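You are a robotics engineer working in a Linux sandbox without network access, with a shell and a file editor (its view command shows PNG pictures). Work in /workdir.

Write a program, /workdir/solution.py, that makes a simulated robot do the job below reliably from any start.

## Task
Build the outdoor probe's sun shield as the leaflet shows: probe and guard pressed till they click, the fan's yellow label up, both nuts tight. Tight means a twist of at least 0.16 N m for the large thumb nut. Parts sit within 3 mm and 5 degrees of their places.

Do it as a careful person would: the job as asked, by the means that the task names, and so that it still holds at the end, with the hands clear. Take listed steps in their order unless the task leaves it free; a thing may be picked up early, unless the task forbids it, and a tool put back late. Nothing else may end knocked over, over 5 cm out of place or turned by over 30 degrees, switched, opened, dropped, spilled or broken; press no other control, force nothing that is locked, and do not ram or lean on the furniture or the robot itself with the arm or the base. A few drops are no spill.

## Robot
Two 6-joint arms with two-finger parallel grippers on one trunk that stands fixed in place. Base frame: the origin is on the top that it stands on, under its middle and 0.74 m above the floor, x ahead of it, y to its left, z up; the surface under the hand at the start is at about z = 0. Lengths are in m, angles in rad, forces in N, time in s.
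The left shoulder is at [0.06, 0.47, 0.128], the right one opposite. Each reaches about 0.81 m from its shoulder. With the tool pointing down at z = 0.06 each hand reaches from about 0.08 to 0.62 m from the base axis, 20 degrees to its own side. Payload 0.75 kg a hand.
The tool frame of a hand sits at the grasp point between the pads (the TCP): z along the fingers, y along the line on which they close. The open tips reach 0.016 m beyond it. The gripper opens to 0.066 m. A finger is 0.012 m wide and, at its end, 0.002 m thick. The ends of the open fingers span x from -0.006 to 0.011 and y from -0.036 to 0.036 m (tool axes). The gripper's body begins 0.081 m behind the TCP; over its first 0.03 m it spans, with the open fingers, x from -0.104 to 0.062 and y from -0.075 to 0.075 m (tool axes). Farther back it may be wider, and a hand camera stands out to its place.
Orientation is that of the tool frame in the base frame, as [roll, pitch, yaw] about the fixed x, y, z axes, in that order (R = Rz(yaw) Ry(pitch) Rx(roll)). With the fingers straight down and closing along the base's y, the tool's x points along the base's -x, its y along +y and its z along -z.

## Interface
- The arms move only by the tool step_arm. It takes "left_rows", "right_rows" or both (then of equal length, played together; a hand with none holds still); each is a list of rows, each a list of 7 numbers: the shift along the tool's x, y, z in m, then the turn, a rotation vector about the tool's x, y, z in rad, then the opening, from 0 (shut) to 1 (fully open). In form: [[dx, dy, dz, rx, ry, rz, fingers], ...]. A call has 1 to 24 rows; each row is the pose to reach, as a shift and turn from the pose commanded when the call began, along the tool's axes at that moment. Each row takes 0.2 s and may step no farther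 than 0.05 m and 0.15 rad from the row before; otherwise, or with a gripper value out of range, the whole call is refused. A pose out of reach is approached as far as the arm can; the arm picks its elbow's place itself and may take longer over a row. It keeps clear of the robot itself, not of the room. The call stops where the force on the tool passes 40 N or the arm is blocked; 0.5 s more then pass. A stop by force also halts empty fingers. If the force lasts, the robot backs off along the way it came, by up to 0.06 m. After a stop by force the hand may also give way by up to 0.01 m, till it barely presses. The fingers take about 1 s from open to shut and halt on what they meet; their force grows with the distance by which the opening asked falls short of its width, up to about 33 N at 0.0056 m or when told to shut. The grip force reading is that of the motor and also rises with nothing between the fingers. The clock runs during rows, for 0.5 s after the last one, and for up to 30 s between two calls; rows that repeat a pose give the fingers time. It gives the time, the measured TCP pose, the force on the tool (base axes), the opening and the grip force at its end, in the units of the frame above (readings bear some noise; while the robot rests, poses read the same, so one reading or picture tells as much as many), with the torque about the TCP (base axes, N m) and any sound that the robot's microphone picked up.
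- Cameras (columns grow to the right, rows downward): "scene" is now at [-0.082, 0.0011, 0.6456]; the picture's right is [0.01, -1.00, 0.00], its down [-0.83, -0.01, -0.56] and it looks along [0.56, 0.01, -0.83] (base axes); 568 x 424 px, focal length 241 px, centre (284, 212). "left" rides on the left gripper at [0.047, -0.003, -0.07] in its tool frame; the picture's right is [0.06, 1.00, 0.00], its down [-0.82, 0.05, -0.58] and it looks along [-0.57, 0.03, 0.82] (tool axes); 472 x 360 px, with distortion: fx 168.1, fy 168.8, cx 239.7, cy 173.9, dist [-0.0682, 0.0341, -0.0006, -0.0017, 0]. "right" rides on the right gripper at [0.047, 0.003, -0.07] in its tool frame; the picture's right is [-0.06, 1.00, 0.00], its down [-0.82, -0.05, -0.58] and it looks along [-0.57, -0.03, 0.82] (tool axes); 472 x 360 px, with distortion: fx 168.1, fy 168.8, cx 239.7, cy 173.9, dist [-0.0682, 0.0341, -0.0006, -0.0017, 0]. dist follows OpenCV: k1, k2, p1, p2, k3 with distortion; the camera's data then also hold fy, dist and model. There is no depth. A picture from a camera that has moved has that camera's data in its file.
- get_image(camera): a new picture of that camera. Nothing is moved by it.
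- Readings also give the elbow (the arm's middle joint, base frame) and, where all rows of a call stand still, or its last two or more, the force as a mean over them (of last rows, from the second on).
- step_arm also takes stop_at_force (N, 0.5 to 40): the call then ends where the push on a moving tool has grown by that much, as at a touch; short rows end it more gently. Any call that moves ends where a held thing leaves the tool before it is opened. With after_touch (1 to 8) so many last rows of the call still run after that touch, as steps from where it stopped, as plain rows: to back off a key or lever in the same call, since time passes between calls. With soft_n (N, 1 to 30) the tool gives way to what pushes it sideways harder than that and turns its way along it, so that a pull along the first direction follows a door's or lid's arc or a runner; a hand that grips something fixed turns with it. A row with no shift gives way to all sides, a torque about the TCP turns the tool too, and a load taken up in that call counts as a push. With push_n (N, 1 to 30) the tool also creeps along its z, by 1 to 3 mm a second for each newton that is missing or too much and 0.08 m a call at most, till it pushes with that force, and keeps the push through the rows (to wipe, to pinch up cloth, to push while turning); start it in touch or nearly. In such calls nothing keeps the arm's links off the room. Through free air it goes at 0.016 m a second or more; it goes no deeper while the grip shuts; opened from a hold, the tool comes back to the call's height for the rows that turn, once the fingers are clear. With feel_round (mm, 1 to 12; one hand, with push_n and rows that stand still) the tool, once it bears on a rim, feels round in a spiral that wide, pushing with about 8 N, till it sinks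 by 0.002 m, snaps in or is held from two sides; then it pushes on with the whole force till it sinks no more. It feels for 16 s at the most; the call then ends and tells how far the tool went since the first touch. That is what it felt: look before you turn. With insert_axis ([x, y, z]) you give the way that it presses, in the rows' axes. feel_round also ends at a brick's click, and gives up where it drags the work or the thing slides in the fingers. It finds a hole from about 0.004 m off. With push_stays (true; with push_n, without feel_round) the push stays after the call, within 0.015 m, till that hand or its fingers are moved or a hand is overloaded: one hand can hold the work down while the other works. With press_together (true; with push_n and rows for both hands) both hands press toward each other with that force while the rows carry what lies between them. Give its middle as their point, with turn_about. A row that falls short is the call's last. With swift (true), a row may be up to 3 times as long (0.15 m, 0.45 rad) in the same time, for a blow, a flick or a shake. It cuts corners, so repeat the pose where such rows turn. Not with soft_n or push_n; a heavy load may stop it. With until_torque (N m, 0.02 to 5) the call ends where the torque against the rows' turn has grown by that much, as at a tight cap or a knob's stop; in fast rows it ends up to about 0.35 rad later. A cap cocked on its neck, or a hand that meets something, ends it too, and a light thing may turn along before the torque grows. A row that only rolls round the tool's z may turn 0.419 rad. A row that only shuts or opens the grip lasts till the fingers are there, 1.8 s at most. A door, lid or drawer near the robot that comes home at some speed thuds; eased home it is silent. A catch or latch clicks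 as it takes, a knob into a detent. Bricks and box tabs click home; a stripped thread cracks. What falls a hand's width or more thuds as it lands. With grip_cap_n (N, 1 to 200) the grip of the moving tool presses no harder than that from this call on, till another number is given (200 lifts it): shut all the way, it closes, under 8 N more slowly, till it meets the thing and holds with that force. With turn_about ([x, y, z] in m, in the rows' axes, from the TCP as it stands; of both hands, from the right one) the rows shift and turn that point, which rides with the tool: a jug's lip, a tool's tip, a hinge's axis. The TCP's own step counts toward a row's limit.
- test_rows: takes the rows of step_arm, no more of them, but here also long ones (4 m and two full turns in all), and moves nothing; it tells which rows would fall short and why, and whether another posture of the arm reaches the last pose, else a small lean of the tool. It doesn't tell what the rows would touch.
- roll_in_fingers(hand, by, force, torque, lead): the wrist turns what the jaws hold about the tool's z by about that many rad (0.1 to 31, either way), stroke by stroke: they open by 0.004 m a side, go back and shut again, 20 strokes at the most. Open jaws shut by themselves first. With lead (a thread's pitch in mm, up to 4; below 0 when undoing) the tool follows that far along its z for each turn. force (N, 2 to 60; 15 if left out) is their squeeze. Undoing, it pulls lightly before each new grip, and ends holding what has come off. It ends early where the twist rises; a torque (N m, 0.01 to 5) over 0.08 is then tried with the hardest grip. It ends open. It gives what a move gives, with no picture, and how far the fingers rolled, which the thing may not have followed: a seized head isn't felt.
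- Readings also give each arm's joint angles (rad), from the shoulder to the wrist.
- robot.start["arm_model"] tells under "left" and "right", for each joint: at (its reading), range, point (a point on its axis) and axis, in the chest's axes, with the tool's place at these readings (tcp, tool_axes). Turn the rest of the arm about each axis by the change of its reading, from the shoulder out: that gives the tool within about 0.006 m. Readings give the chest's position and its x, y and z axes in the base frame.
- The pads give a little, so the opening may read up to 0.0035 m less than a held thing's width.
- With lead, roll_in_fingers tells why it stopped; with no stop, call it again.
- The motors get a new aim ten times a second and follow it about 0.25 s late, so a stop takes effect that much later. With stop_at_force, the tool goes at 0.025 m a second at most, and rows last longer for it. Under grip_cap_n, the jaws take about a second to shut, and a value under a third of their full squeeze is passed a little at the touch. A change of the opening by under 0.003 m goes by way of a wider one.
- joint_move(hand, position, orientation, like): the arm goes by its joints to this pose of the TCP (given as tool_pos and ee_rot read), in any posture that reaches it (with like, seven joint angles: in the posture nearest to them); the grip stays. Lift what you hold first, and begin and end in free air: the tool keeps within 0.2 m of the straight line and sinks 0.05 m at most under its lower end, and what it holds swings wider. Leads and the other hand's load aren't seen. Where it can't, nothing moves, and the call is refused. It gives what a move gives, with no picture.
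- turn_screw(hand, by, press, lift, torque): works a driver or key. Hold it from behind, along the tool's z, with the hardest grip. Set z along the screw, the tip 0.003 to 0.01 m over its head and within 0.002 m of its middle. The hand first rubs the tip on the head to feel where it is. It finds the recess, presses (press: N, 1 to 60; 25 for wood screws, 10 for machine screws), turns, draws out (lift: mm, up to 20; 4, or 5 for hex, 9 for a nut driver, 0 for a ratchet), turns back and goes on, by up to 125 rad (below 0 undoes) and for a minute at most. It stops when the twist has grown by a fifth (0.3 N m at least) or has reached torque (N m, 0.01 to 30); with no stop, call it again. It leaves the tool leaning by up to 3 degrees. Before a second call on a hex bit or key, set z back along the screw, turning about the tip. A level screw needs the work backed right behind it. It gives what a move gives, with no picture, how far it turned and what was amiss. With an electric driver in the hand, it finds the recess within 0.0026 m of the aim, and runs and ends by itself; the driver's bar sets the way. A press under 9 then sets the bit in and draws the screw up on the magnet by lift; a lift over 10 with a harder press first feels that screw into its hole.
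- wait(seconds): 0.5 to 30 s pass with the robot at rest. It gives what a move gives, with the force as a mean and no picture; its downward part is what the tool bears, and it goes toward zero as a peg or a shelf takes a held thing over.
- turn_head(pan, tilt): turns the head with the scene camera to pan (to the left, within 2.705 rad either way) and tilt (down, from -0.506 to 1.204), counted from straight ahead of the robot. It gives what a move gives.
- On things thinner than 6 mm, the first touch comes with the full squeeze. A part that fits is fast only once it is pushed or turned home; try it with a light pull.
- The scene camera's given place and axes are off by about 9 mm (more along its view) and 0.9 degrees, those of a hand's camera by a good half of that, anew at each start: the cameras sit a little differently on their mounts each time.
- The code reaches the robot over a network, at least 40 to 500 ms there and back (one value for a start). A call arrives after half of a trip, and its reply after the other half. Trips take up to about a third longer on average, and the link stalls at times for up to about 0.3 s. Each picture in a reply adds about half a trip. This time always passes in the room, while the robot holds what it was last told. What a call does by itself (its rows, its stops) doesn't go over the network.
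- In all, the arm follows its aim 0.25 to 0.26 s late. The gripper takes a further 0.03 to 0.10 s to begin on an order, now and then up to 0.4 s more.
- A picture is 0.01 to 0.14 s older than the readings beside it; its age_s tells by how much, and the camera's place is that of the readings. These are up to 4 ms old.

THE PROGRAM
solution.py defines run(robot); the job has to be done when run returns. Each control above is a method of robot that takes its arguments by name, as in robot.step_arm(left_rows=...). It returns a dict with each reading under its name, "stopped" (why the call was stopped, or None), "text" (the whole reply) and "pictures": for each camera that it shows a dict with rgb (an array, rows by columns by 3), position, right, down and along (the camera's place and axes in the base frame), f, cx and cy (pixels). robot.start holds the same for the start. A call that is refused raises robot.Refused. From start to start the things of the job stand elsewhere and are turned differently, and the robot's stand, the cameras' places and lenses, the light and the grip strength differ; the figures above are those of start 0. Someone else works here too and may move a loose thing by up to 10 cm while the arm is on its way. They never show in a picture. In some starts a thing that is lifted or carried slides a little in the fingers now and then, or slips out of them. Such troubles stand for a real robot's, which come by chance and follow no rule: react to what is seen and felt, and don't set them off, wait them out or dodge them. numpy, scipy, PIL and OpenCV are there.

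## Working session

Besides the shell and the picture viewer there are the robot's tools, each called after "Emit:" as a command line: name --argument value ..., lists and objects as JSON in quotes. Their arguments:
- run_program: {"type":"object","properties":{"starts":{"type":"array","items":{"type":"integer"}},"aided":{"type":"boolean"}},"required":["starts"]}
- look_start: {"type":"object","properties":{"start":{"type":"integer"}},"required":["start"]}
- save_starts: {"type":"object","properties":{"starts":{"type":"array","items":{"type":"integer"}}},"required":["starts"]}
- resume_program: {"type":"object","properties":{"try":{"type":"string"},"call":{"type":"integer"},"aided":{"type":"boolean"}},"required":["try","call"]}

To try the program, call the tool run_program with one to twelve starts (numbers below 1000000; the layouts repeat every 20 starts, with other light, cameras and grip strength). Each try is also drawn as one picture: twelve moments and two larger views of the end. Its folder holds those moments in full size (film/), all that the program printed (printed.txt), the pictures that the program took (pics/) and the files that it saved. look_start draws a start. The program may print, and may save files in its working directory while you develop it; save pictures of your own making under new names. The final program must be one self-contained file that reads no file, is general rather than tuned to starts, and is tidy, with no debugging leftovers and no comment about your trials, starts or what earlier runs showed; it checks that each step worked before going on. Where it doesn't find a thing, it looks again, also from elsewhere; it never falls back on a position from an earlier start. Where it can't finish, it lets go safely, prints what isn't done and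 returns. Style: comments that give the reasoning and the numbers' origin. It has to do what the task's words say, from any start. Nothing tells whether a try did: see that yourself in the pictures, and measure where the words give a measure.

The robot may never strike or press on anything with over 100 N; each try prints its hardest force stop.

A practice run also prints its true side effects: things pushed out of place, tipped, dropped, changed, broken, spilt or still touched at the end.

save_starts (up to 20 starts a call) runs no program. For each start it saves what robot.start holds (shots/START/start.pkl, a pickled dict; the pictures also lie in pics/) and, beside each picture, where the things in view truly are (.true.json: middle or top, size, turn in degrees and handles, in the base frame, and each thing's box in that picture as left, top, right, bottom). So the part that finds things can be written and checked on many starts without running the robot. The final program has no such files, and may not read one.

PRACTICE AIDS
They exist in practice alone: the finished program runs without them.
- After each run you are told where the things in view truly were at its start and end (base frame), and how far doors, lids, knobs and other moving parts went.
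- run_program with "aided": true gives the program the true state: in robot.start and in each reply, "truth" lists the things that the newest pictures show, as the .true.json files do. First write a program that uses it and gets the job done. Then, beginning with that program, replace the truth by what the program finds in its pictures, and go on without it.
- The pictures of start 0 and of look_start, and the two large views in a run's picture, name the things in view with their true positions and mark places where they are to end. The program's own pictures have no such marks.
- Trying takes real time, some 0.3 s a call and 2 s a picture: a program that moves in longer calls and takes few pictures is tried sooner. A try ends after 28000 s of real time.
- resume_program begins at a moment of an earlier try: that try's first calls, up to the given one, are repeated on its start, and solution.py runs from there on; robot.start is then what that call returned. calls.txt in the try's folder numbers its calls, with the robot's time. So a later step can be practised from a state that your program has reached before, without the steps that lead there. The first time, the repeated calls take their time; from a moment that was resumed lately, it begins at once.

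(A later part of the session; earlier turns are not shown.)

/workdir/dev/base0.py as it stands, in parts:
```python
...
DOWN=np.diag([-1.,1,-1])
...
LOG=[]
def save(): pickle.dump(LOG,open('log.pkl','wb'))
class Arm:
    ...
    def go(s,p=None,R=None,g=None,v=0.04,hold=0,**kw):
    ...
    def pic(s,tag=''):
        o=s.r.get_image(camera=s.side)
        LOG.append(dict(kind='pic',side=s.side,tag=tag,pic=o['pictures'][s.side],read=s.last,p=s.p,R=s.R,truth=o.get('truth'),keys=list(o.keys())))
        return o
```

View /workdir/v/a.png

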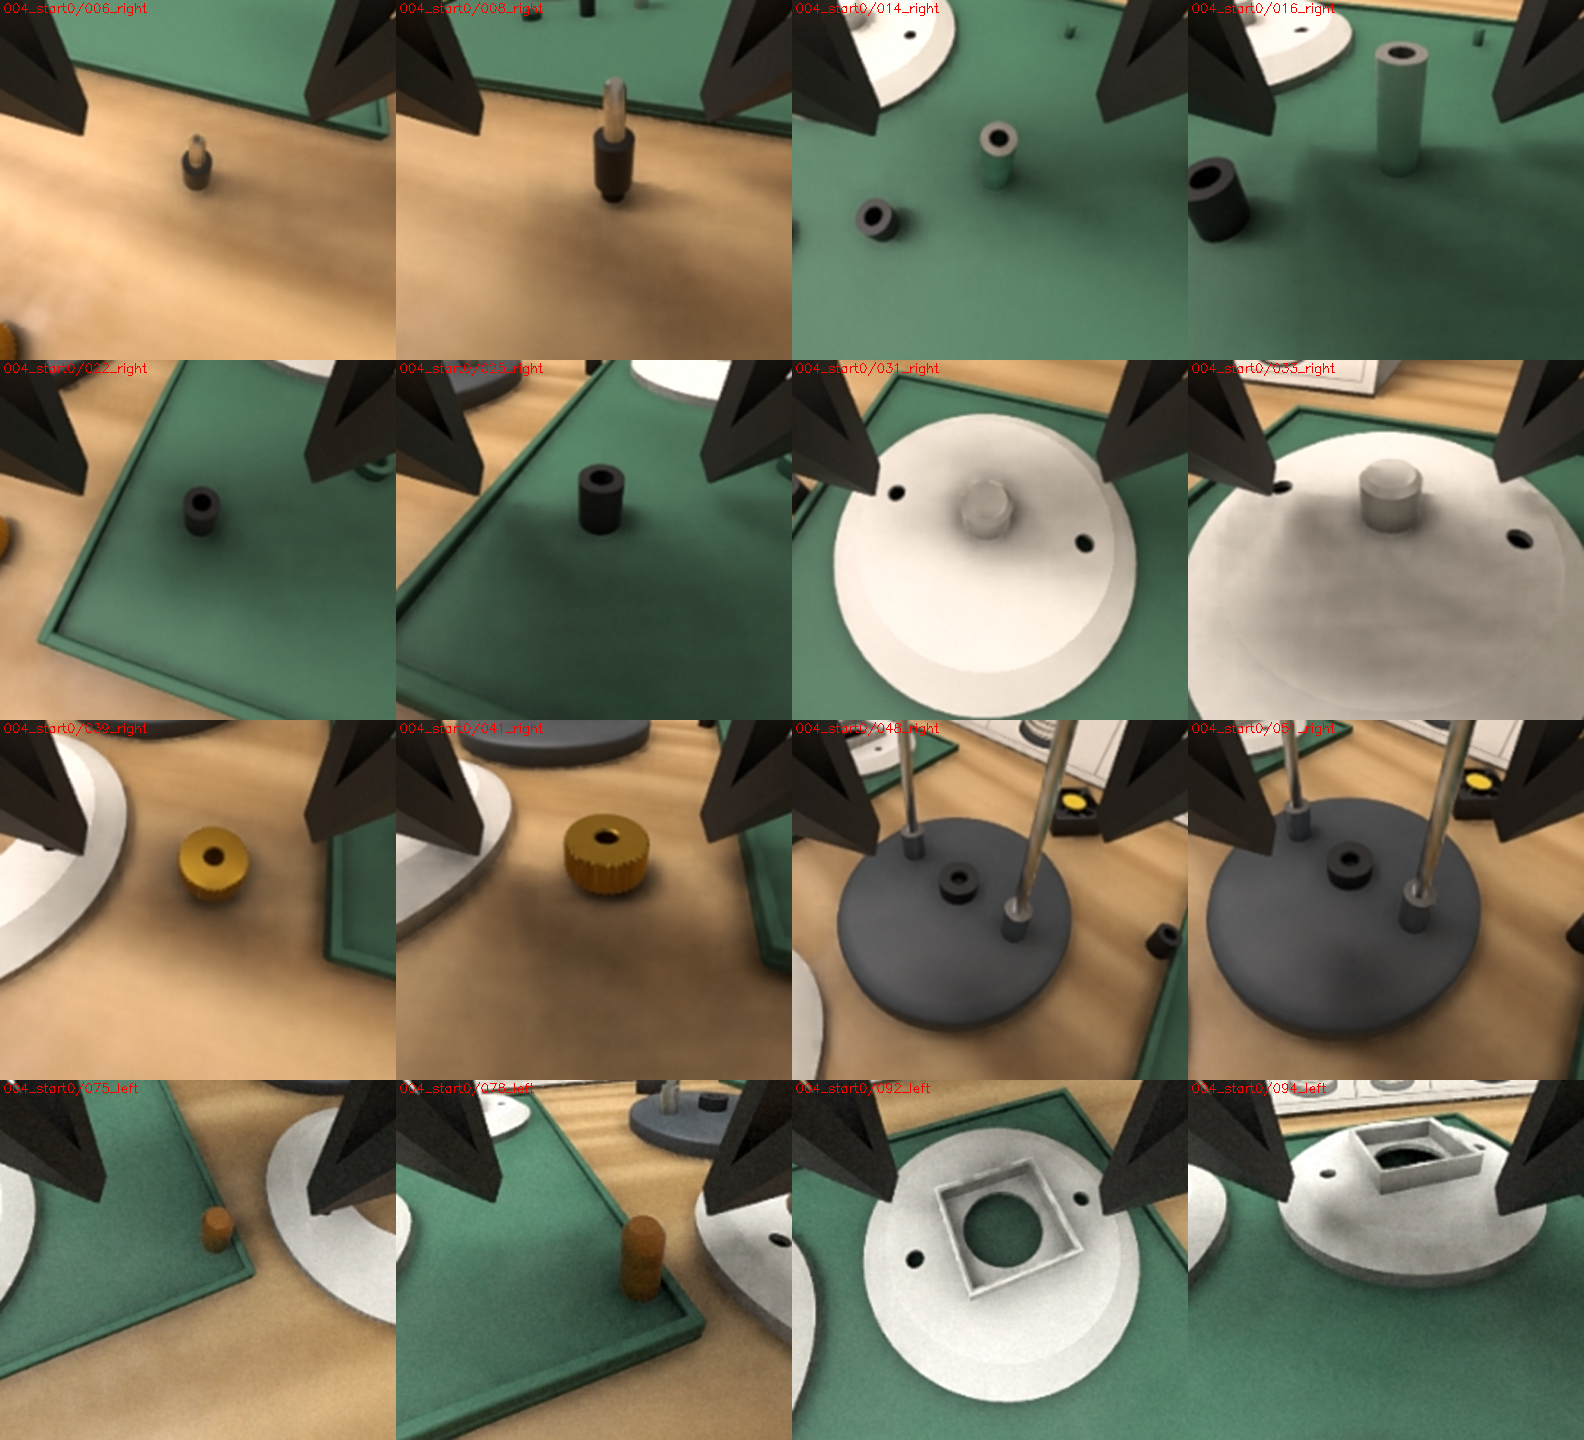

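View /workdir/v/b.png

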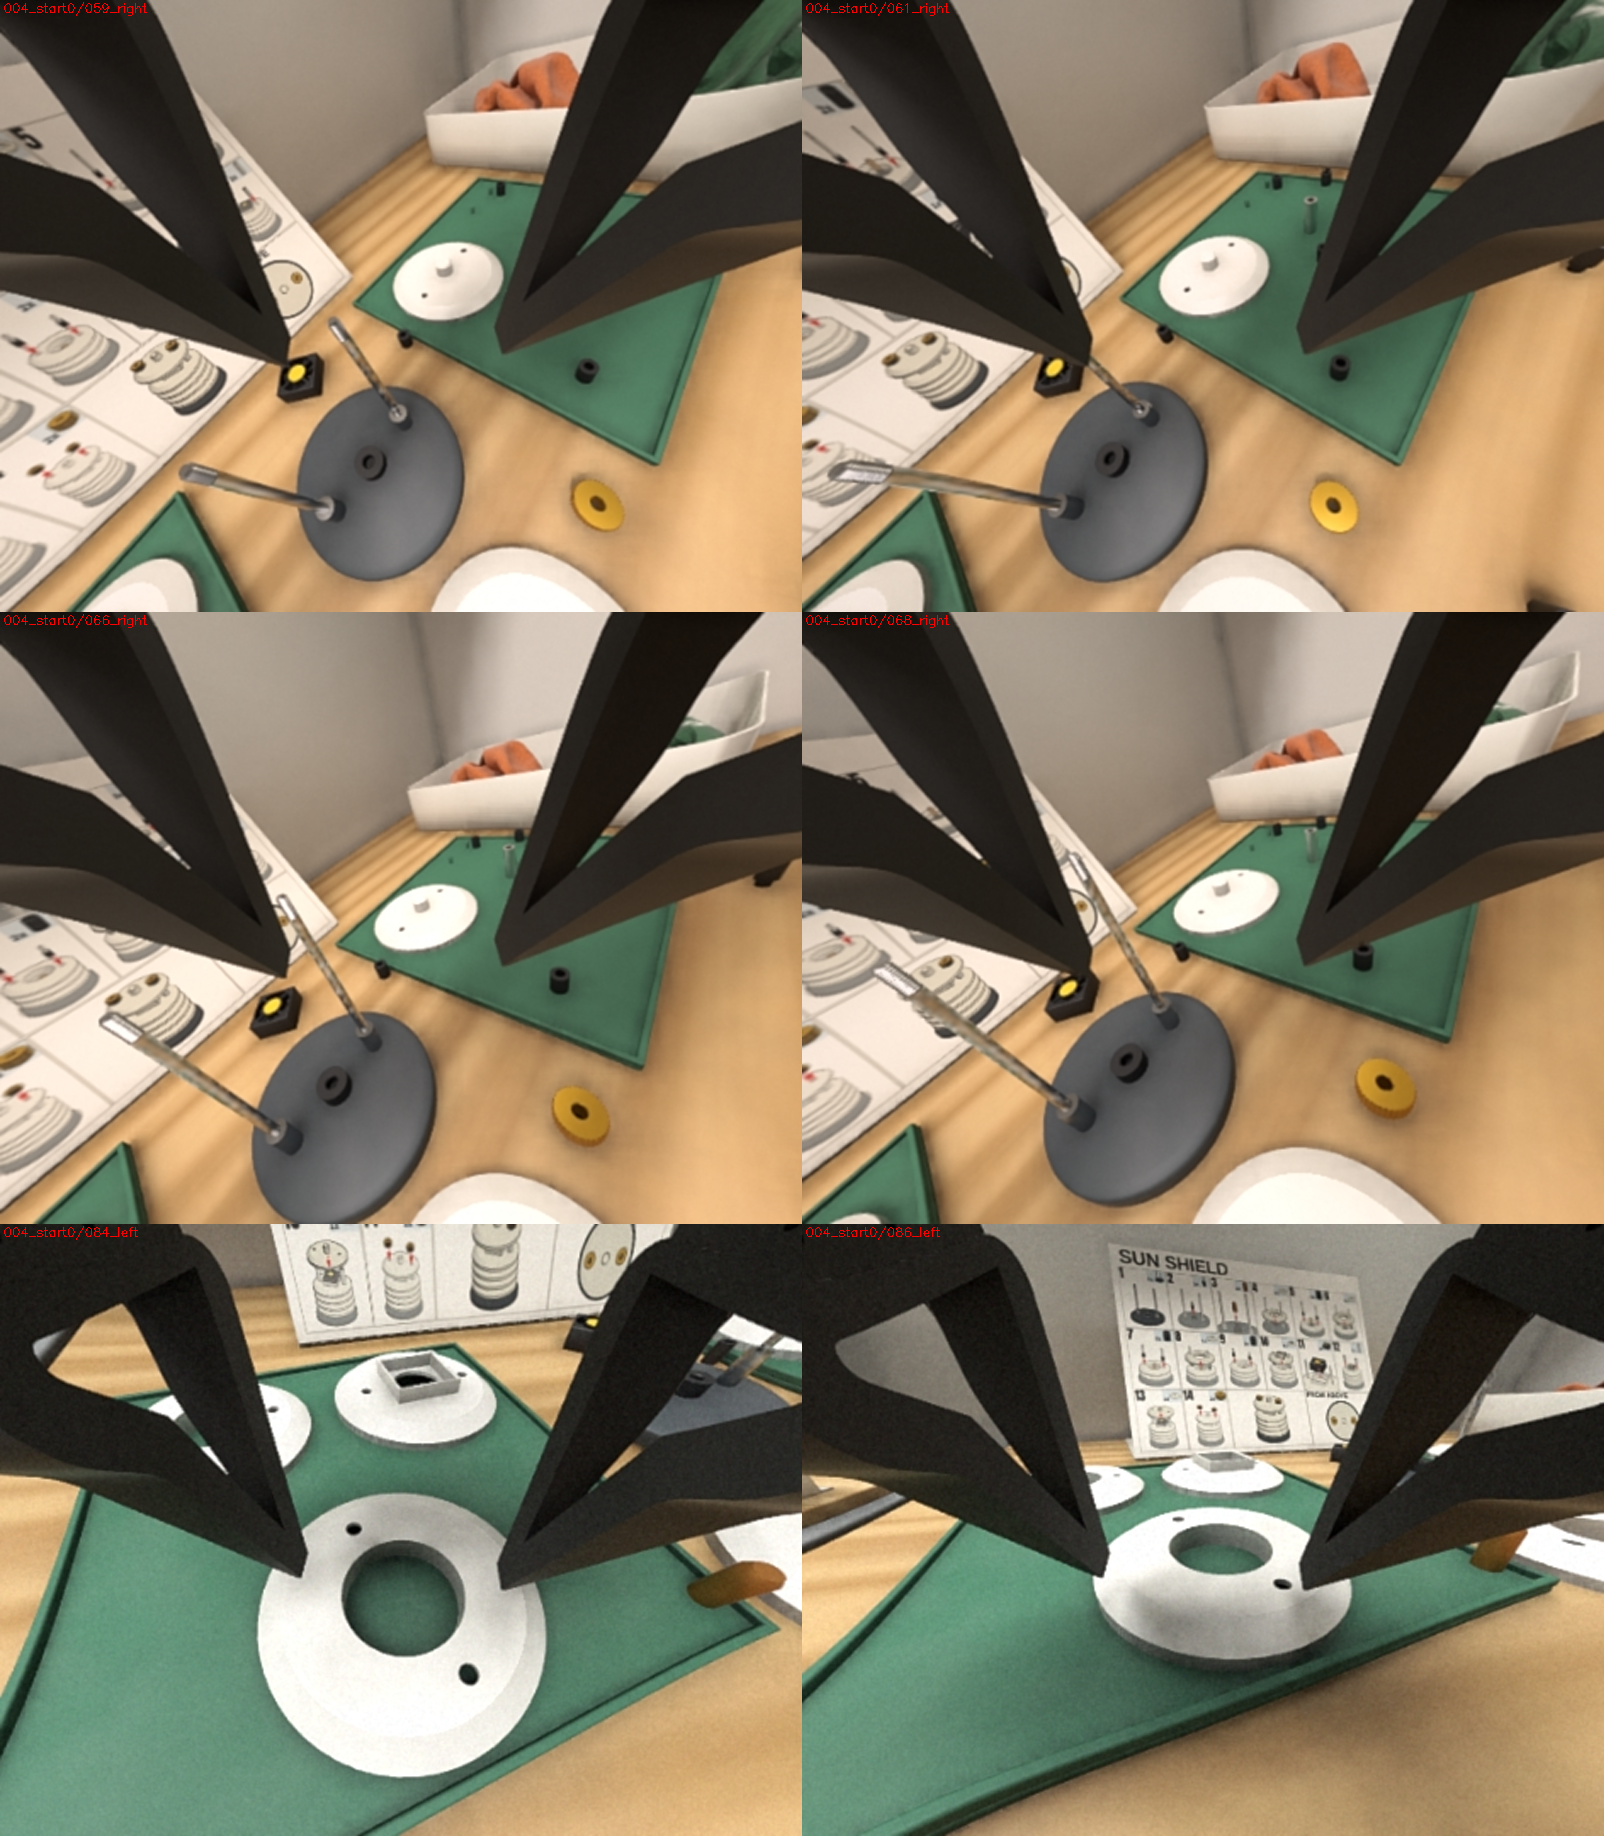

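View /workdir/v/c.png

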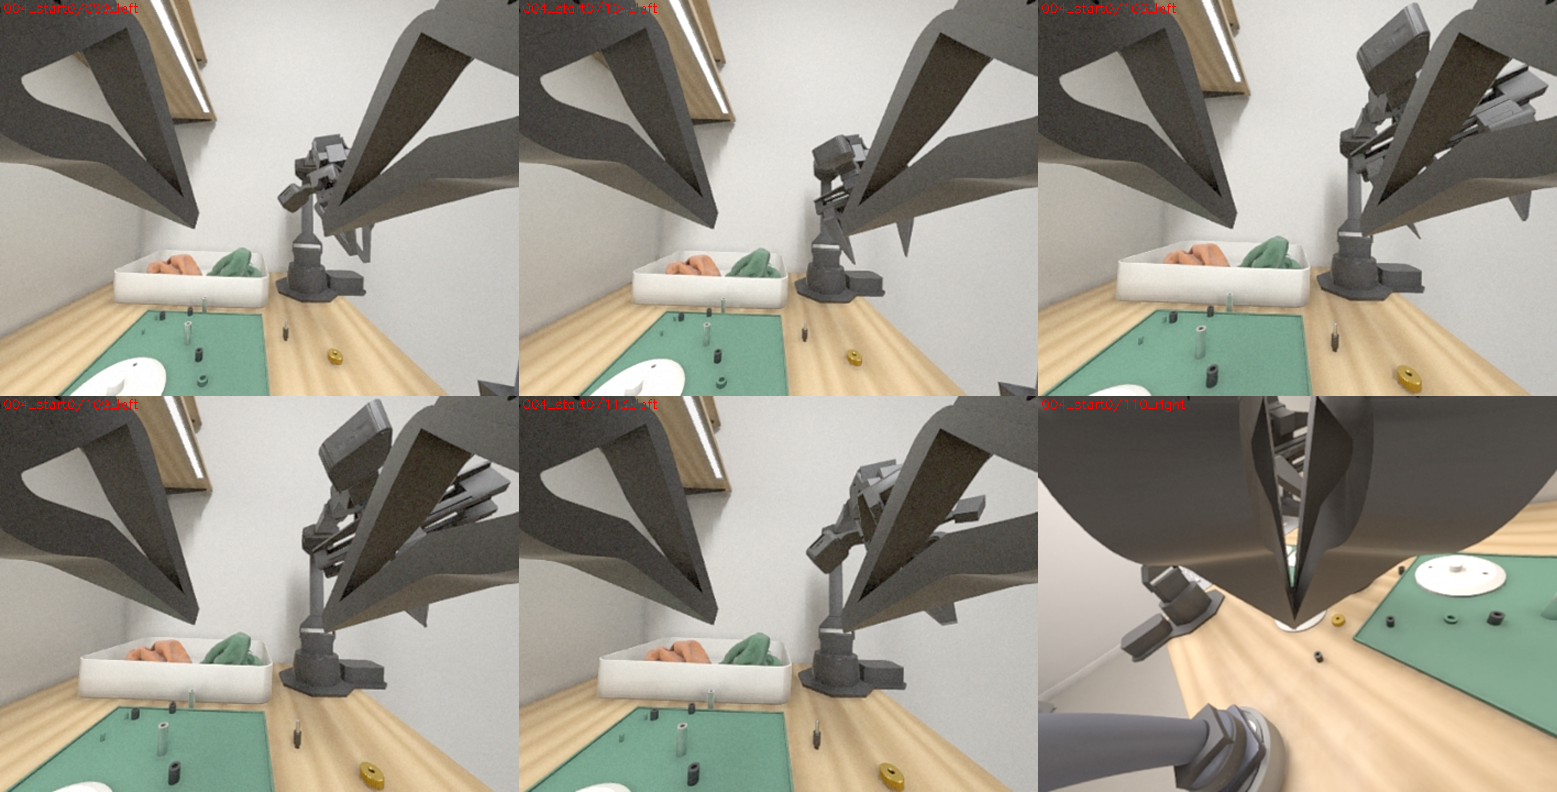

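```bash
cd /workdir; cat > dev/kin.py <<'E'
import numpy as np
from scipy.spatial.transform import Rotation as Rot
def Rx(a): c,s=np.cos(a),np.sin(a); return np.array([[1,0,0],[0,c,-s],[0,s,c]])
def Ry(a): c,s=np.cos(a),np.sin(a); return np.array([[c,0,s],[0,1,0],[-s,0,c]])
def Rz(a): c,s=np.cos(a),np.sin(a); return np.array([[c,-s,0],[s,c,0],[0,0,1]])
def R_of(rpy): return Rz(rpy[2])@Ry(rpy[1])@Rx(rpy[0])
TT=np.array([[0,0,1.],[0,1,0],[-1,0,0]])
SH={'left':np.array([.06,.47,.1278]),'right':np.array([.06,-.47,.1278])}
SG={'left':np.array([-1,1,1,-1,1,-1.]),'right':np.ones(6)}
UP=np.array([0.05955,0,0.3]); FORE=0.3; HAND=0.1998
LO=np.array([-3.054,-1.815,0.035,-3.054,-1.8326,-3.054]); HI=np.array([3.054,1.2217,3.1067,3.054,2.199,3.054])
def fk(side,q,full=False):
    R1=Rz(q[0]); R2=R1@Ry(q[1]); e=SH[side]+R2@UP
    R3=R2@Ry(q[2]-np.pi/2); w=e+R3[:,0]*FORE
    R4=R3@Rx(q[3]); R5=R4@Ry(q[4]); R6=R5@Rx(q[5]); p=w+R6[:,0]*HAND
    if full: return p,R6@TT,[SH[side],SH[side],e,w,w,w],[R1[:,2],R1[:,1],R1[:,1],R3[:,0],R4[:,1],R5[:,0]]
    return p,R6@TT
def ik(side,p,R):
    w=p-R[:,2]*HAND-SH[side]
    q1=np.arctan2(w[1],w[0]); r=np.hypot(w[0],w[1]); d=np.hypot(r,w[2]); a=np.linalg.norm(UP)
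    if d>a+FORE: return None
    el=np.arctan2(w[2],r); A=np.arccos((a*a+d*d-FORE**2)/(2*a*d)); B=np.arccos((FORE**2+d*d-a*a)/(2*FORE*d))
    q2=np.arctan2(UP[2],UP[0])-(el+A); pit=B-el; q3=pit+np.pi/2-q2
    M=(Rz(q1)@Ry(pit)).T@R@TT.T
    q5=np.arccos(M[0,0]); q4=np.arctan2(M[1,0],-M[2,0]); q6=np.arctan2(M[0,1],M[0,2])
    return np.array([q1,q2,q3,q4,q5,q6])
def qread(o,side): return np.array(o[side+'_joint angles'])[[0,1,3,4,5,6]]*SG[side]
def pose(o,side): return np.array(o[side+'_tool_pos']),R_of(o[side+'_ee_rot'])
E
cat > dev/t1.py <<'E'
import pickle,sys; from kin import *
np.set_printoptions(precision=1,suppress=True,linewidth=200)
L=pickle.load(open('../runs/004_start0/log.pkl','rb'))
for l in L:
    if l['kind']!='move': continue
    s=l['side']; o=l['o']; q=qread(o,s); p,R=pose(o,s); pf,Rf=fk(s,q); qc=ik(s,l['p'],l['R']); qi=ik(s,p,R)
    extra=[x for x in o['text'].split('\n') if not x.startswith(('time','left_','right_','chest','head','left joints','right joints'))]
    print(s[0],(pf-p)*1e3,'ik-q',None if qi is None else (qi-q)*1e3,'| read-cmd',(p-l['p'])*1e3,None if qc is None or qi is None else (qi-qc)*1e3,extra)
E
cd dev; python3 t1.py | head -42
```

```text
l [-0.2  0.  -0.4] ik-q [ 0.1 -0.4 -0.8  0.1 -0.5  0.6] | read-cmd [ 3.8 -2.4 -1.5] [ -0.3  11.5  -5.4  -1.9 -10.4   5.2] []
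r [-0.  -0.2 -0.7] ik-q [ 0.8 -1.2 -1.3 -1.1  1.3  1.7] | read-cmd [ 1.  -2.  -0.5] [-5.3 -3.1  5.  -1.1 -0.7  1.5] []
r [-0.1 -0.2 -0.4] ik-q [-0.6 -0.8 -0.5  1.  -0.2  1.3] | read-cmd [1.  0.  3.9] [ -3.8 -16.1   2.8   1.   -2.8   1.1] []
r [-0.2 -0.3 -0.6] ik-q [ 0.3 -1.2 -0.6 -1.3  0.8  2.7] | read-cmd [1.4 2.  4.1] [  1.9 -11.3  -0.8 -15.   -0.5  20.4] []
r [ 0.2 -0.1 -0.2] ik-q [ 1.3  0.2 -0.7 -0.8  1.1  2.5] | read-cmd [-1.5 -3.5 -4.1] [ 12.   -1.1  18.2 -17.3  -3.3  31.7] []
r [-0.2  0.1 -0.1] ik-q [ 0.1  0.3 -0.9 -1.   0.9  2.3] | read-cmd [-3.7  0.5 -0.1] [  5.  -12.2  18.2   4.  -13.3   5.2] []
r [-0.1 -0.4 -0.4] ik-q [ 0.6 -0.1 -1.3 -0.1  0.7 -0.1] | read-cmd [-0.8  3.6  6.2] [  5.5 -11.9  -4.3   4.9   0.8   2.8] []
r [-0.3 -0.6 -0.7] ik-q [ 1.5 -0.1 -2.  -3.2  1.1  3.3] | read-cmd [-0.1  0.5 -2.8] [ 0.3  9.1 -4.1  3.6  1.8  2.3] []
r [-0.1 -0.3 -0.7] ik-q [ 0.4 -0.8 -1.  -0.5  0.1 -0.2] | read-cmd [-1.6 -2.2 -7.9] [ -1.8   8.   15.5  -0.  -11.9   4.3] []
r [-0.6  0.4 -0.3] ik-q [-1.2 -1.2  1.  -0.6 -0.6  2.2] | read-cmd [-0.4 -1.7  2.7] [  1.4 -11.    8.7  -5.6  -2.1   3.8] []
r [-0.2  0.3  0.2] ik-q [-0.3  0.6 -0.2 -0.9  0.8  1.1] | read-cmd [0.4 0.8 8.7] [  2.3 -17.1  -1.7  -5.9   4.4   2.7] []
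r [ 0.3 -0.4 -0.5] ik-q [ 0.7 -1.2  0.4 -0.3 -1.4  1. ] | read-cmd [ 1.6 -1.2 -5. ] [-2.4 15.4 -8.4 -1.4 10.5 -2.4] []
r [ 0.  -0.1 -0.2] ik-q [ 0.7 -0.3  0.1 -1.8 -0.2  0.2] | read-cmd [ 1.1 -4.7 -8.3] [ -2.3   7.3  16.9 -10.1  -3.7   8.2] []
r [-0.4  0.3  0.2] ik-q [-0.8  1.1 -1.4 -0.4  1.   1.6] | read-cmd [ 1.8 -3.5  4. ] [ -7.9 -11.5   7.2   2.6  -0.5   0.5] []
r [-0.4 -0.4 -0.3] ik-q [-0.   0.8 -2.3  0.2  0.1  1.8] | read-cmd [ 1.3 -1.   6.5] [ -4.2 -14.4   4.2   3.2  -1.8   0.6] []
r [ 0.2 -0.3 -0.3] ik-q [ 1.  -1.   1.  -1.6 -1.1  2.3] | read-cmd [ 0.  -1.8 -8.4] [-3.3 13.7  3.8  2.9 -5.5  1.9] []
r [-0.4  0.2 -0.1] ik-q [-0.3  0.4 -0.8 -1.5  0.7  2.3] | read-cmd [ -0.7  -3.2 -12.7] [-2.6 14.4 15.7 -1.9 -7.8 10. ] []
r [0.  0.1 0.1] ik-q [ 0.1 -0.3  0.8 -0.5 -0.1  1.5] | read-cmd [-0.1 -0.5  2.1] [ 2.6 -8.   7.4 -7.5 -4.5 -3. ] []
r [ 0.3 -0.3 -0.1] ik-q [ 0.4 -0.2 -0.1  0.6 -0.8  0.1] | read-cmd [0.7 3.  6.7] [  2.9  -2.8 -17.6  -6.4   8.7  -1.4] []
r [-0.2 -0.2 -0.2] ik-q [-0.3  0.4 -1.  -0.3  0.1  0.5] | read-cmd [ 0.6 -1.2 -9.9] [ 0.6 22.7 -6.4 -6.   5.5  2.2] []
r [ 0.2 -0.3 -0.3] ik-q [ 0.9 -0.2 -0.4 -1.2 -0.3  1. ] | read-cmd [  1.1  -3.  -14. ] [ -0.2  16.1  19.4 -10.7 -10.8   8.7] []
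r [-0.4  0.3 -0.8] ik-q [-0.4 -0.5 -1.4 -1.1  1.9  0.6] | read-cmd [  0.4  -0.8 -13.4] [  2.5  14.6  19.5 -10.6  -7.3   9.2] []
r [0.3 0.  0.1] ik-q [  0.4 -13.7  27.4   0.7 -14.6   2.6] | read-cmd [-161.9  -39.5    2.4] None ['right hand out of reach, approached as far as the arm can: row 4 (row 4: the arm is stretched; short by 0.018 m and 0.087 rad)']
r [-0.3  0.2 -0.5] ik-q [ 0.  -2.3  3.1 -1.8 -2.   1.7] | read-cmd [-144.1  -25.1    5.5] None []
r [ 0.  -0.4 -0.6] ik-q [-0.1  0.3 -2.5  1.5  0.6 -1.6] | read-cmd [-135.8  -21.1   10.2] None []
r [0.  0.2 0.3] ik-q [ 0.2 -3.2  7.1 -0.8 -2.9  0.8] | read-cmd [-163.6  -39.     1.7] None []
r [-0.1  0.1 -0.3] ik-q [-0.8 -1.2  1.2  1.8 -0.7 -0.3] | read-cmd [-46.5 -48.8   2.7] None ['right hand out of reach, approached as far as the arm can: row 1 (row 1: the arm is stretched; short by 0.036 m and 0.0 rad)']
r [-0.2  0.1  0. ] ik-q [ 0.1  2.9 -5.4 -1.6  3.3  1.7] | read-cmd [-45.9 -45.4  -8.3] None []
r [ 0.1 -0.1  0.3] ik-q [  0.3   7.2 -13.3  -0.6   8.5  -0.1] | read-cmd [-45.6 -44.9 -12. ] None []
r [-0.6  0.4  0.4] ik-q [-0.9  2.2 -2.6 -1.2  3.6  1.2] | read-cmd [-74.2 -28.8 -21.3] None []
r [-0.2  0.4 -0.3] ik-q [-0.1  3.4 -7.7 -1.7  5.6 -1.9] | read-cmd [ -5.6 -39.6 -14.1] None ['right hand out of reach, approached as far as the arm can: row 2 (row 2: the arm is stretched; short by 0.013 m and 0.07 rad)']
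r [ 0.1  0.2 -0.5] ik-q [ 0.4  1.9 -5.3 -1.2  3.8 -0.9] | read-cmd [-19.  -38.8  32.3] None ['right hand out of reach, approached as far as the arm can: row 1 (row 1: the arm is stretched; short by 0.012 m and 0.035 rad)']
r [ 0.2  0.  -0.3] ik-q [  0.5   9.5 -19.7  -1.7  10.2  -4.2] | read-cmd [-20.3 -32.2  73.7] [ -56.1   -4.2 -342.   270.6  394.4  627.1] ['right hand out of reach, approached as far as the arm can: row 1 (row 1: the arm is stretched; short by 0.01 m and 0.0 rad)']
r [ 0.1  0.1 -0.1] ik-q [  0.2   5.2 -10.5  -1.2   6.8  -2.1] | read-cmd [-13.6 -91.2  43.9] None []
r [ 0.3  0.4 -0. ] ik-q [ 0.2 -1.   0.7  0.5  1.2  0.5] | read-cmd [-141.6   13.9   19.8] [ 273.8 -377.5  458.   171.5 -514.1  995.1] []
l [-0.1 -0.6 -0.1] ik-q [ 0.7 -1.   0.8  1.   0.8 -0.7] | read-cmd [ 0.9 -0.5  1.8] [-3.4 -3.7 -2.4  8.  -0.8 -7.8] []
l [ 0.1  0.2 -0.5] ik-q [ 0.1 -0.6 -1.4 -1.1  2.1 -0.6] | read-cmd [ 2.  -1.6  3.5] [-2.  -3.9 -9.2  7.9  5.6 -7.7] []
l [-0.  -0.3 -0.3] ik-q [ 0.  -1.3 -0.1 -1.3  2.1 -0.4] | read-cmd [ 2.6  0.3 -1. ] [  4.6   7.9  -1.6  15.3  -1.  -10.4] []
l [-0.2  0.3 -0.5] ik-q [-0.2 -0.2 -1.4  0.8  0.5 -1.5] | read-cmd [ 0.9  3.4 -6.5] [  2.4   7.8  18.1  17.6 -13.4 -14.6] []
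l [-0.2  0.3 -0.3] ik-q [-0.5 -0.1 -1.1 -0.1  0.2 -2.7] | read-cmd [-2.  0. -3.] [ -1.5  -5.2  15.2  -3.1 -14.5   1.3] []
l [ 0.2  0.  -0.3] ik-q [ 0.7 -1.3  0.2 -1.8  0.9  0.1] | read-cmd [ 2.8 -1.6  1.6] [ 2.6 -0.4 -6.2 -4.8 -4.2  9.1] []
l [-0.2  0.2 -0.5] ik-q [-1.8 -1.1 -0.9  2.7  1.1 -4.1] | read-cmd [ 4.1 -0.6 -0.1] [ 20.   18.4  -4.8   1.7 -22.6  12. ] []
```

```bash
cd /workdir; cat dev/base0.py dev/kin.py > solution.py; cat >> solution.py <<'E'
def rows_q(A,qs,tag):
    rows=[]
    for q in qs:
        p,R=fk(A.side,q)
        rows.append([float(x) for x in [*(A.R.T@(p-A.p)),*Rot.from_matrix(A.R.T@R).as_rotvec(),A.g]])
    o=A.r.step_arm(**{A.side+'_rows':rows}); A.p,A.R=p,R; A.last=o
    LOG.append(dict(kind='move',tag=tag,side=A.side,p=A.p,R=A.R,g=A.g,o=o))
def run(robot):
    LOG.append(dict(kind='start',o=robot.start))
    L=Arm(robot,'left'); R=Arm(robot,'right')
    R.go([0.3,-0.2,0.22],DOWN)
    L.go([0.37,0.11,0.2],Rz(-0.5)@DOWN)
    q0=ik('left',L.p,L.R); s=np.array([1,1,-1,1,1,1])
    for d in list(range(0,24,2))+list(range(24,-24,-2))+list(range(-24,13,2)):
        rows_q(L,[q0+s*d*1e-3],'stair')
    for k in range(5):
        o=robot.wait(seconds=2.0); LOG.append(dict(kind='move',tag='wait',side='left',p=L.p,R=L.R,g=1,o=o))
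    rng=np.random.default_rng(0)
    for k in range(4):
        rows_q(L,[q0+rng.choice([-1,1],6)*0.03],'away')
        rows_q(L,[q0+s*(-1)**i*0.03*(1-i/12) for i in range(13)],'dither')
    for A,n,box in ((L,40,[(0.15,0.45),(0.0,0.4),(0.06,0.25)]),(R,14,[(0.2,0.42),(-0.15,0.05),(0.07,0.2)])):
        k=0
        while k<n:
            p=np.array([rng.uniform(*b) for b in box]); 
            if np.hypot(p[0]-0.367,p[1]-0.107)<0.17: p[2]=max(p[2],0.19)
            if p[0]<0.2 and p[1]>0.3: continue
            if A is L: tgt=np.array([0.33,0.28])
            else: tgt=np.array([0.37,0.03])
            az=np.arctan2(p[1]-SH[A.side][1],p[0]-0.06)
            yaw=az+rng.uniform(-1.9,1.9)
            lean=rng.uniform(-0.4,0.5) if p[2]>0.1 else 0
            Rr=Rz(yaw)@Ry(-lean)@Rx(rng.uniform(-.2,.2))@DOWN
            q=ik(A.side,p,Rr)
            if q is None or q[2]<0.6 or np.any(q<LO+.1) or np.any(q>HI-.1): continue
            qq=ik(A.side,[p[0],p[1],0.2]*np.ones(3),Rr)
            if qq is None or qq[2]<0.5: continue
            if A.p[2]<0.19: A.go([A.p[0],A.p[1],0.2])
            A.go([p[0],p[1],max(p[2],0.2)],Rr)
            A.go(p,hold=2); A.pic('cal'); k+=1
        A.go([A.p[0],A.p[1],max(0.2,A.p[2])])
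        if A is L: L.go([0.3,0.4,0.25],DOWN)
    save()
E
```

```text
(no output)
```

Emit:
run_program --starts '[0,20]'

```text
start 0: the program ran to its end; ended at 348 s after 258 calls; force stops 1, the hardest at 40 N; side effects: none; picture: runs/005_start0/film.png
truly, at the start (base frame, m): shield foot middle [0.367, 0.107, 0.073], turned -90.0 degrees; louvre ring middle [0.269, 0.362, 0.012], turned 20.0 degrees; short spacer middle [0.4, -0.283, 0.013], turned 159.0 degrees; short spacer middle [0.276, -0.041, 0.013], turned -76.0 degrees; louvre ring middle [0.231, 0.134, 0.007], turned 90.0 degrees; short spacer middle [0.34, -0.149, 0.013], turned -76.0 degrees; louvre ring middle [0.409, 0.444, 0.012], turned -85.0 degrees; short spacer middle [0.422, 0.004, 0.008], turned -77.0 degrees; short spacer middle [0.458, -0.261, 0.013], turned -53.0 degrees; fan deck middle [0.421, 0.305, 0.017], turned -85.0 degrees; small fan middle [0.485, 0.096, 0.01], turned 47.0 degrees; shield roof middle [0.432, -0.083, 0.019], turned -90.0 degrees; long spacer middle [0.37, -0.304, 0.019], turned 140.0 degrees; long spacer middle [0.373, -0.187, 0.024], turned 149.0 degrees; long probe middle [0.178, -0.209, 0.022], turned -161.0 degrees; sintered probe guard middle [0.233, 0.224, 0.018], turned 169.0 degrees
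truly, at the end (base frame, m): shield foot middle [0.368, 0.108, 0.073], turned -92.0 degrees; louvre ring middle [0.269, 0.362, 0.012], turned 20.0 degrees; short spacer middle [0.4, -0.283, 0.013], turned 159.0 degrees; short spacer middle [0.276, -0.041, 0.013], turned -76.0 degrees; louvre ring middle [0.231, 0.134, 0.007], turned 90.0 degrees; short spacer middle [0.34, -0.149, 0.013], turned -76.0 degrees; louvre ring middle [0.409, 0.444, 0.012], turned -85.0 degrees; short spacer middle [0.458, -0.261, 0.013], turned -53.0 degrees; fan deck middle [0.421, 0.305, 0.017], turned -85.0 degrees; small fan middle [0.485, 0.096, 0.01], turned 47.0 degrees; shield roof middle [0.432, -0.083, 0.019], turned -90.0 degrees; long spacer middle [0.37, -0.304, 0.019], turned 140.0 degrees; long spacer middle [0.373, -0.187, 0.024], turned 149.0 degrees; long probe middle [0.178, -0.209, 0.022], turned -161.0 degrees; sintered probe guard middle [0.233, 0.224, 0.018], turned 169.0 degrees; large thumb nut middle [0.098, -0.157, 0.007], turned 95.0 degrees
STOP time_s: 142.9
left_tool_pos: [0.3681, 0.1324, 0.0712]
left_ee_rot: [3.07, -0.036, 2.133]
left_ft_force: [-2.5, 3.1, -0.5]
left_mean force: [-9.12, 8.35, 24.89]
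left_ft_torque: [-0.08, -0.06, 0.0]
left_opening: 0.066
left_grip_force: 0.1
left_joint angles: [0.864, 0.436, 0.0, 1.491, -0.08, 1.243, -0.119]
left_elbow: [0.177, 0.332, 0.3749]
right_tool_pos: [0.2979, -0.1999, 0.22]
right_ee_rot: [3.133, 0.002, 3.138]
right_ft_force: [0.2, 0.0, -0.3]
right_mean force: [-0.03, -0.47, -0.86]
right_ft_torque: [0.03, 0.02, 0.01]
right_opening: 0.066
right_grip_force: 0.0
right_joint angles: [0.846, -0.003, 0.0, 1.602, 0.003, 1.534, 0.848]
right_elbow: [0.0991, -0.4258, 0.4279]
left joints allow a turn about the tool's z of: [2.793, -3.142]
chest position: [0.0001, 0.0, 0.1278]
chest axes: [[1.0, 0.0, 0.0], [0.0, 1.0, 0.0], [0.0, 0.0, 1.0]]
head pan, tilt: [0.014, 0.979]
stops so far: 1, the hardest at 40 N
stopped in row 5 (left hand): the force on the tool passed its limit at 40 N (the readings are from after the stop); the commanded pose is now the measured one

start 20: the program ran to its end; ended at 377 s after 258 calls; force stops 1, the hardest at 40 N; side effects: none; picture: runs/005_start20/film.png
truly, at the start (base frame, m): shield foot middle [0.367, 0.107, 0.073], turned -90.0 degrees; louvre ring middle [0.269, 0.362, 0.012], turned 20.0 degrees; short spacer middle [0.4, -0.283, 0.013], turned 159.0 degrees; short spacer middle [0.276, -0.041, 0.013], turned -76.0 degrees; louvre ring middle [0.231, 0.134, 0.007], turned 90.0 degrees; short spacer middle [0.34, -0.149, 0.013], turned -76.0 degrees; louvre ring middle [0.409, 0.444, 0.012], turned -85.0 degrees; short spacer middle [0.422, 0.004, 0.008], turned -77.0 degrees; short spacer middle [0.458, -0.261, 0.013], turned -53.0 degrees; fan deck middle [0.421, 0.304, 0.017], turned -85.0 degrees; small fan middle [0.485, 0.095, 0.01], turned 47.0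 degrees; shield roof middle [0.432, -0.083, 0.019], turned -90.0 degrees; long spacer middle [0.37, -0.304, 0.019], turned 140.0 degrees; long spacer middle [0.373, -0.187, 0.024], turned 149.0 degrees; long probe middle [0.178, -0.209, 0.022], turned -161.0 degrees; sintered probe guard middle [0.234, 0.224, 0.018], turned 169.0 degrees
truly, at the end (base frame, m): shield foot middle [0.369, 0.111, 0.073], turned -86.0 degrees; louvre ring middle [0.269, 0.362, 0.012], turned 20.0 degrees; short spacer middle [0.4, -0.283, 0.013], turned 159.0 degrees; short spacer middle [0.276, -0.041, 0.013], turned -76.0 degrees; louvre ring middle [0.231, 0.134, 0.007], turned 90.0 degrees; short spacer middle [0.34, -0.149, 0.013], turned -76.0 degrees; short spacer middle [0.163, 0.02, 0.008], turned 165.0 degrees; louvre ring middle [0.409, 0.444, 0.012], turned -85.0 degrees; short spacer middle [0.422, 0.004, 0.008], turned -77.0 degrees; short spacer middle [0.458, -0.261, 0.013], turned -53.0 degrees; fan deck middle [0.421, 0.304, 0.017], turned -85.0 degrees; small fan middle [0.485, 0.095, 0.01], turned 47.0 degrees; shield roof middle [0.432, -0.083, 0.019], turned -90.0 degrees; long spacer middle [0.37, -0.304, 0.019], turned 140.0 degrees; long spacer middle [0.373, -0.187, 0.024], turned 149.0 degrees; long probe middle [0.178, -0.209, 0.022], turned -161.0 degrees
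STOP time_s: 264.3
left_tool_pos: [0.5369, 0.3211, 0.0542]
left_ee_rot: [-2.96, 0.447, -1.028]
left_ft_force: [-1.3, -0.3, 2.6]
left_mean force: [-16.04, -6.79, 33.48]
left_ft_torque: [-0.16, -0.29, -0.03]
left_opening: 0.0656
left_grip_force: 0.1
left_joint angles: [0.456, 0.778, 0.0, 1.021, -0.393, 1.621, 2.562]
left_elbow: [0.287, 0.359, 0.3001]
right_tool_pos: [0.2988, -0.2021, 0.2216]
right_ee_rot: [3.136, 0.0, -3.14]
right_ft_force: [-0.6, -0.2, 0.1]
right_mean force: [0.14, 0.88, 0.29]
right_ft_torque: [0.02, 0.0, 0.03]
right_opening: 0.066
right_grip_force: 0.2
right_joint angles: [0.841, -0.003, 0.0, 1.599, 0.003, 1.545, 0.838]
right_elbow: [0.0991, -0.427, 0.428]
left joints allow a turn about the tool's z of: [5.585, -0.349]
chest position: [0.0001, -0.0, 0.1281]
chest axes: [[1.0, 0.0, 0.0], [0.0, 1.0, 0.0], [0.0, 0.0, 1.0]]
head pan, tilt: [0.279, 1.002]
stops so far: 1, the hardest at 40 N
stopped in row 6 (left hand): the force on the tool passed its limit at 40 N (the readings are from after the stop); the commanded pose is now the measured one
```

```bash
cd /workdir; ls -la --time-style=full-iso runs/00[56]*/{solution.py,log.pkl}; cat > dev/t2.py <<'E'
import pickle,sys; from kin import *
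np.set_printoptions(precision=1,suppress=True,linewidth=200,formatter={'float':lambda x:'%5.1f'%x})
L=pickle.load(open(sys.argv[1]+'/log.pkl','rb'))
q0=None
for l in L:
    if l['kind']!='move': continue
    s=l['side']; o=l['o']; p,R=pose(o,s); qc=ik(s,l['p'],l['R']); qi=ik(s,p,R)
    extra=[x for x in o['text'].split('\n') if not x.startswith(('time','left_','right_','chest','head','left joints','right joints'))]
    if 'tag' not in l:
        if extra: print(extra)
        continue
    if q0 is None: q0=qc
    print(l['tag'],o['time_s'],'%3.0f'%((qc-q0)[0]*1e3),(qi-q0)*1e3*[1,1,-1,1,1,1],np.array(o['left_ft_force']),extra if extra else '')
E
cd dev; python3 t2.py ../runs/005* | cut -c1-150 | head -75
```

```text
-rw-r--r-- 1 agent agent 29747128 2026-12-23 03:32:40.676233435 +0000 runs/005_start0/log.pkl
-rw-r--r-- 1 agent agent     5587 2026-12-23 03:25:45.666185889 +0000 runs/005_start0/solution.py
-rw-r--r-- 1 agent agent 29744078 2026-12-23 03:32:57.672232672 +0000 runs/005_start20/log.pkl
-rw-r--r-- 1 agent agent     5587 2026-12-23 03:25:46.852252019 +0000 runs/005_start20/solution.py
stair 4.4   0 [ -6.9   2.6  11.5   6.9   9.4  -6.7] [ -3.3   4.4  -2.6] 
stair 5.3   2 [ -6.9   4.1  14.1   8.8  11.3  -6.6] [ -3.1   3.2  -1.1] 
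stair 6.3   4 [ -2.1   5.1  15.4   8.8  11.5  -3.7] [ -3.5   3.4  -1.1] 
stair 7.3   6 [  0.9   3.2  12.3   8.9   7.2  -1.8] [ -0.8  -0.7   1.0] 
stair 8.3   8 [  1.5  10.5  15.6  12.9  15.3   2.2] [ -4.9   5.1  -2.9] 
stair 9.2  10 [  4.8  11.2  16.8  12.9  15.7   2.5] [ -1.1   0.7   0.2] 
stair 10.2  12 [  8.8   9.7  14.0  13.0  14.4   9.5] [ -2.6   2.6  -0.9] 
stair 11.2  14 [ 11.3  10.9  15.9  13.0  15.1  12.0] [ -0.3   1.1   0.4] 
stair 12.1  16 [ 11.4  14.6  15.6  22.7  16.7  13.0] [ -3.8   4.3  -2.1] 
stair 13.1  18 [ 12.0  15.9  16.7  22.6  19.6  13.6] [ -3.9   4.1  -1.8] 
stair 14.0  20 [ 13.9  18.6  17.4  23.9  20.0  15.6] [ -5.2   5.5  -2.2] 
stair 15.0  22 [ 14.5  19.2  18.6  23.9  20.7  16.3] [ -3.1   3.0  -1.2] 
stair 16.0  24 [ 15.0  20.0  19.4  29.6  19.6  17.2] [ -3.6   3.3  -1.5] 
stair 16.9  22 [ 16.6  23.0  21.6  28.0  23.4  18.7] [ -3.9   5.3  -1.7] 
stair 17.9  20 [ 16.9  23.9  26.0  28.0  26.9  19.2] [ -4.3   4.1  -1.7] 
stair 18.9  18 [ 16.2  25.7  28.8  26.4  29.5  19.4] [ -4.7   4.7  -2.6] 
stair 19.8  16 [ 16.1  25.3  19.1  24.6  13.1  18.7] [  3.2  -4.4   2.2] 
stair 20.8  14 [ 13.4  24.3  16.5  24.5  11.6  16.0] [  1.2  -0.8   1.1] 
stair 21.8  12 [  9.6  24.3  17.5  24.5  12.7  12.2] [  2.8  -3.5   2.0] 
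stair 22.8  10 [  9.2  25.0  17.6  16.5  13.5  11.2] [  1.6  -1.0   0.3] 
stair 23.7   8 [  9.1  24.7  17.2  16.5  13.4  11.0] [  1.8  -2.7  -0.2] 
stair 24.7   6 [  6.5  23.6  13.2  15.3   7.9  10.3] [  3.4  -5.5   2.1] 
stair 25.7   4 [  4.6  24.2  14.1  15.2   8.3   6.4] [  3.8  -3.5   0.2] 
stair 26.6   2 [  1.5  23.8  13.4  15.1   8.1   3.3] [  1.1  -0.8  -1.8] 
stair 27.6   0 [  0.7  23.7   8.7   7.6   0.7   1.9] [  4.9  -7.0   1.5] 
stair 28.8  -2 [ -0.5  23.4   9.2   7.6   1.5   0.7] [  5.1  -4.8   1.4] 
stair 29.9  -4 [ -6.0  22.2   7.2   7.5   0.8  -4.8] [  2.5  -2.9  -0.6] 
stair 30.8  -6 [ -6.3  21.9   7.9   0.2   1.0  -5.7] [  5.4  -5.3   1.8] 
stair 31.8  -8 [ -6.5  21.7   8.2   0.2   1.6  -5.9] [  4.1  -5.0   1.4] 
stair 32.8 -10 [-10.2  13.8  -2.1   0.1  -6.2  -9.6] [  5.6  -5.9   1.4] 
stair 33.7 -12 [-10.8  13.3  -2.9   0.1  -6.5 -10.2] [  3.6  -3.1   0.0] 
stair 34.6 -14 [-12.5  12.6  -2.7  -5.5  -5.6 -13.3] [  4.8  -4.6   1.5] 
stair 35.6 -16 [-15.0  12.7  -3.6  -5.5  -6.6 -14.8] [  4.2  -4.7   1.6] 
stair 36.7 -18 [-17.7   6.5 -10.1  -8.0 -14.4 -17.6] [  5.1  -5.5   1.0] 
stair 37.6 -20 [-17.1   6.5  -9.5 -12.4 -13.3 -17.2] [  4.5  -5.4   1.1] 
stair 38.6 -22 [-21.0   4.4 -12.0 -11.7 -15.8 -21.1] [  3.3  -3.4  -0.9] 
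stair 39.5 -24 [-23.8   4.8 -10.1 -11.7 -14.3 -23.9] [  4.8  -4.8  -0.2] 
stair 40.5 -22 [-24.1  -2.3 -21.4 -16.3 -25.7 -24.4] [  5.4  -6.6   1.6] 
stair 41.5 -20 [-24.2  -2.8 -21.6 -16.3 -25.3 -22.4] [  2.5  -1.5  -1.4] 
stair 42.7 -18 [-21.8  -3.0 -16.9 -13.4 -17.0 -20.0] [  2.6  -3.3   1.3] 
stair 43.7 -16 [-19.6  -3.9 -18.3 -12.8 -21.6 -17.6] [  2.1  -3.1   0.7] 
stair 44.7 -14 [-18.8  -4.3 -18.9 -10.6 -16.6 -14.8] [ -1.0   0.9  -1.8] 
stair 45.6 -12 [-16.2  -4.4 -17.4 -10.6 -15.0 -14.3] [ -2.9   1.6  -3.3] 
stair 46.6 -10 [-14.5  -4.8 -14.4  -8.7 -10.8 -12.5] [ -2.8   3.1  -2.6] 
stair 47.6  -8 [-11.8  -4.0 -11.4  -8.8  -8.6  -9.8] [ -0.7   1.0  -1.4] 
stair 48.5  -6 [-10.7  -4.7  -3.5  -3.4  -0.1  -8.4] [ -4.4   4.2  -2.4] 
stair 49.5  -4 [ -7.7  -2.9   0.1  -2.6  -0.2  -5.3] [ -4.6   5.1  -3.1] 
stair 50.5  -2 [ -6.6  -2.6   0.8   2.6   1.2  -3.9] [ -1.6   0.3   0.7] 
stair 51.5   0 [ -4.2  -1.3   1.9   2.6   1.0  -1.4] [  0.5  -0.7   1.0] 
stair 52.4   2 [ -2.1  -1.5   3.0   4.0  -1.5   0.7] [  1.1  -2.3   1.7] 
stair 53.4   4 [ -1.7   5.4   4.8   8.5   6.9   1.6] [ -4.5   4.4  -1.9] 
stair 54.3   6 [  2.7   6.4   8.1   8.6   9.1   6.0] [ -4.3   4.8  -2.8] 
stair 55.3   8 [  3.9   6.8   8.8   8.6   9.4   7.2] [ -2.9   3.8  -1.2] 
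stair 56.2  10 [  6.0   4.8   4.9   9.3   5.6   9.3] [ -1.4   0.5   0.1] 
stair 57.2  12 [  6.2  10.5   9.8  20.2  10.0   8.4] [ -5.1   4.3  -2.1] 
wait 59.9  12 [  6.6  11.7  12.1  20.2  11.0   8.8] [ -4.3   3.9  -2.4] 
wait 62.9  12 [  6.7  12.6  13.9  20.2  11.9   9.0] [ -3.3   3.6  -1.9] 
wait 65.6  12 [  7.0  12.0  13.2  20.2  11.8   9.2] [ -2.5   3.3  -1.0] 
wait 68.4  12 [  7.2  12.3  13.7  20.2  12.0   9.4] [ -1.6   2.5  -1.1] 
wait 71.1  12 [  7.2  12.8  14.2  20.2  12.0   9.4] [ -2.8   2.2  -0.8] 
away 72.1  30 [ 26.0  28.9 -14.5 -21.7 -21.0 -29.4] [  0.6  -0.2   1.1] 
dither 75.5   0 [ -3.6   7.5   0.8   7.4   3.6  -3.4] [ -0.8   1.9  -1.6] 
away 76.5 -30 [-30.2  -2.5  28.5  31.1  32.2  26.5] [  0.9  -1.3  -1.3] 
dither 79.8   0 [ -1.4   6.2   0.5   7.0   0.1  -1.3] [ -2.1   3.3  -1.9] 
away 80.8  30 [ 30.6  22.0 -27.3  33.4  21.4  29.7] [  0.6  -0.1   0.9] 
dither 84.1   0 [ -0.4   8.5   0.8   4.5   4.7  -0.5] [ -1.8   2.7  -0.7] 
away 85.1  30 [ 28.8  30.7  29.1  29.5  31.0 -28.7] [ -4.4   5.0  -2.1] 
dither 88.5   0 [ -2.6  11.0   0.8   3.8   4.0  -4.7] [ -1.2   1.3  -1.9] 
['left hand out of reach, approached as far as the arm can: row 12 (row 12: joint 6 at its end (1 is at the shoulder); short by 0.005 m and 0.122 rad)
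['left hand out of reach, approached as far as the arm can: row 1 (row 1: joint 6 at its end (1 is at the shoulder); short by 0.007 m and 0.122 rad)']
['left hand out of reach, approached as far as the arm can: row 1 (row 1: joint 6 at its end (1 is at the shoulder); short by 0.022 m and 0.105 rad)']
['left hand out of reach, approached as far as the arm can: row 12 (row 12: joint 6 at its end (1 is at the shoulder); short by 0.015 m and 0.122 rad)
['left hand out of reach, approached as far as the arm can: row 1 (row 1: joint 6 at its end (1 is at the shoulder); short by 0.008 m and 0.122 rad)']
['stops so far: 1, the hardest at 40 N', 'stopped in row 5 (left hand): the force on the tool passed its limit at 40 N (the readings are from after th
['stops so far: 1, the hardest at 40 N']
```

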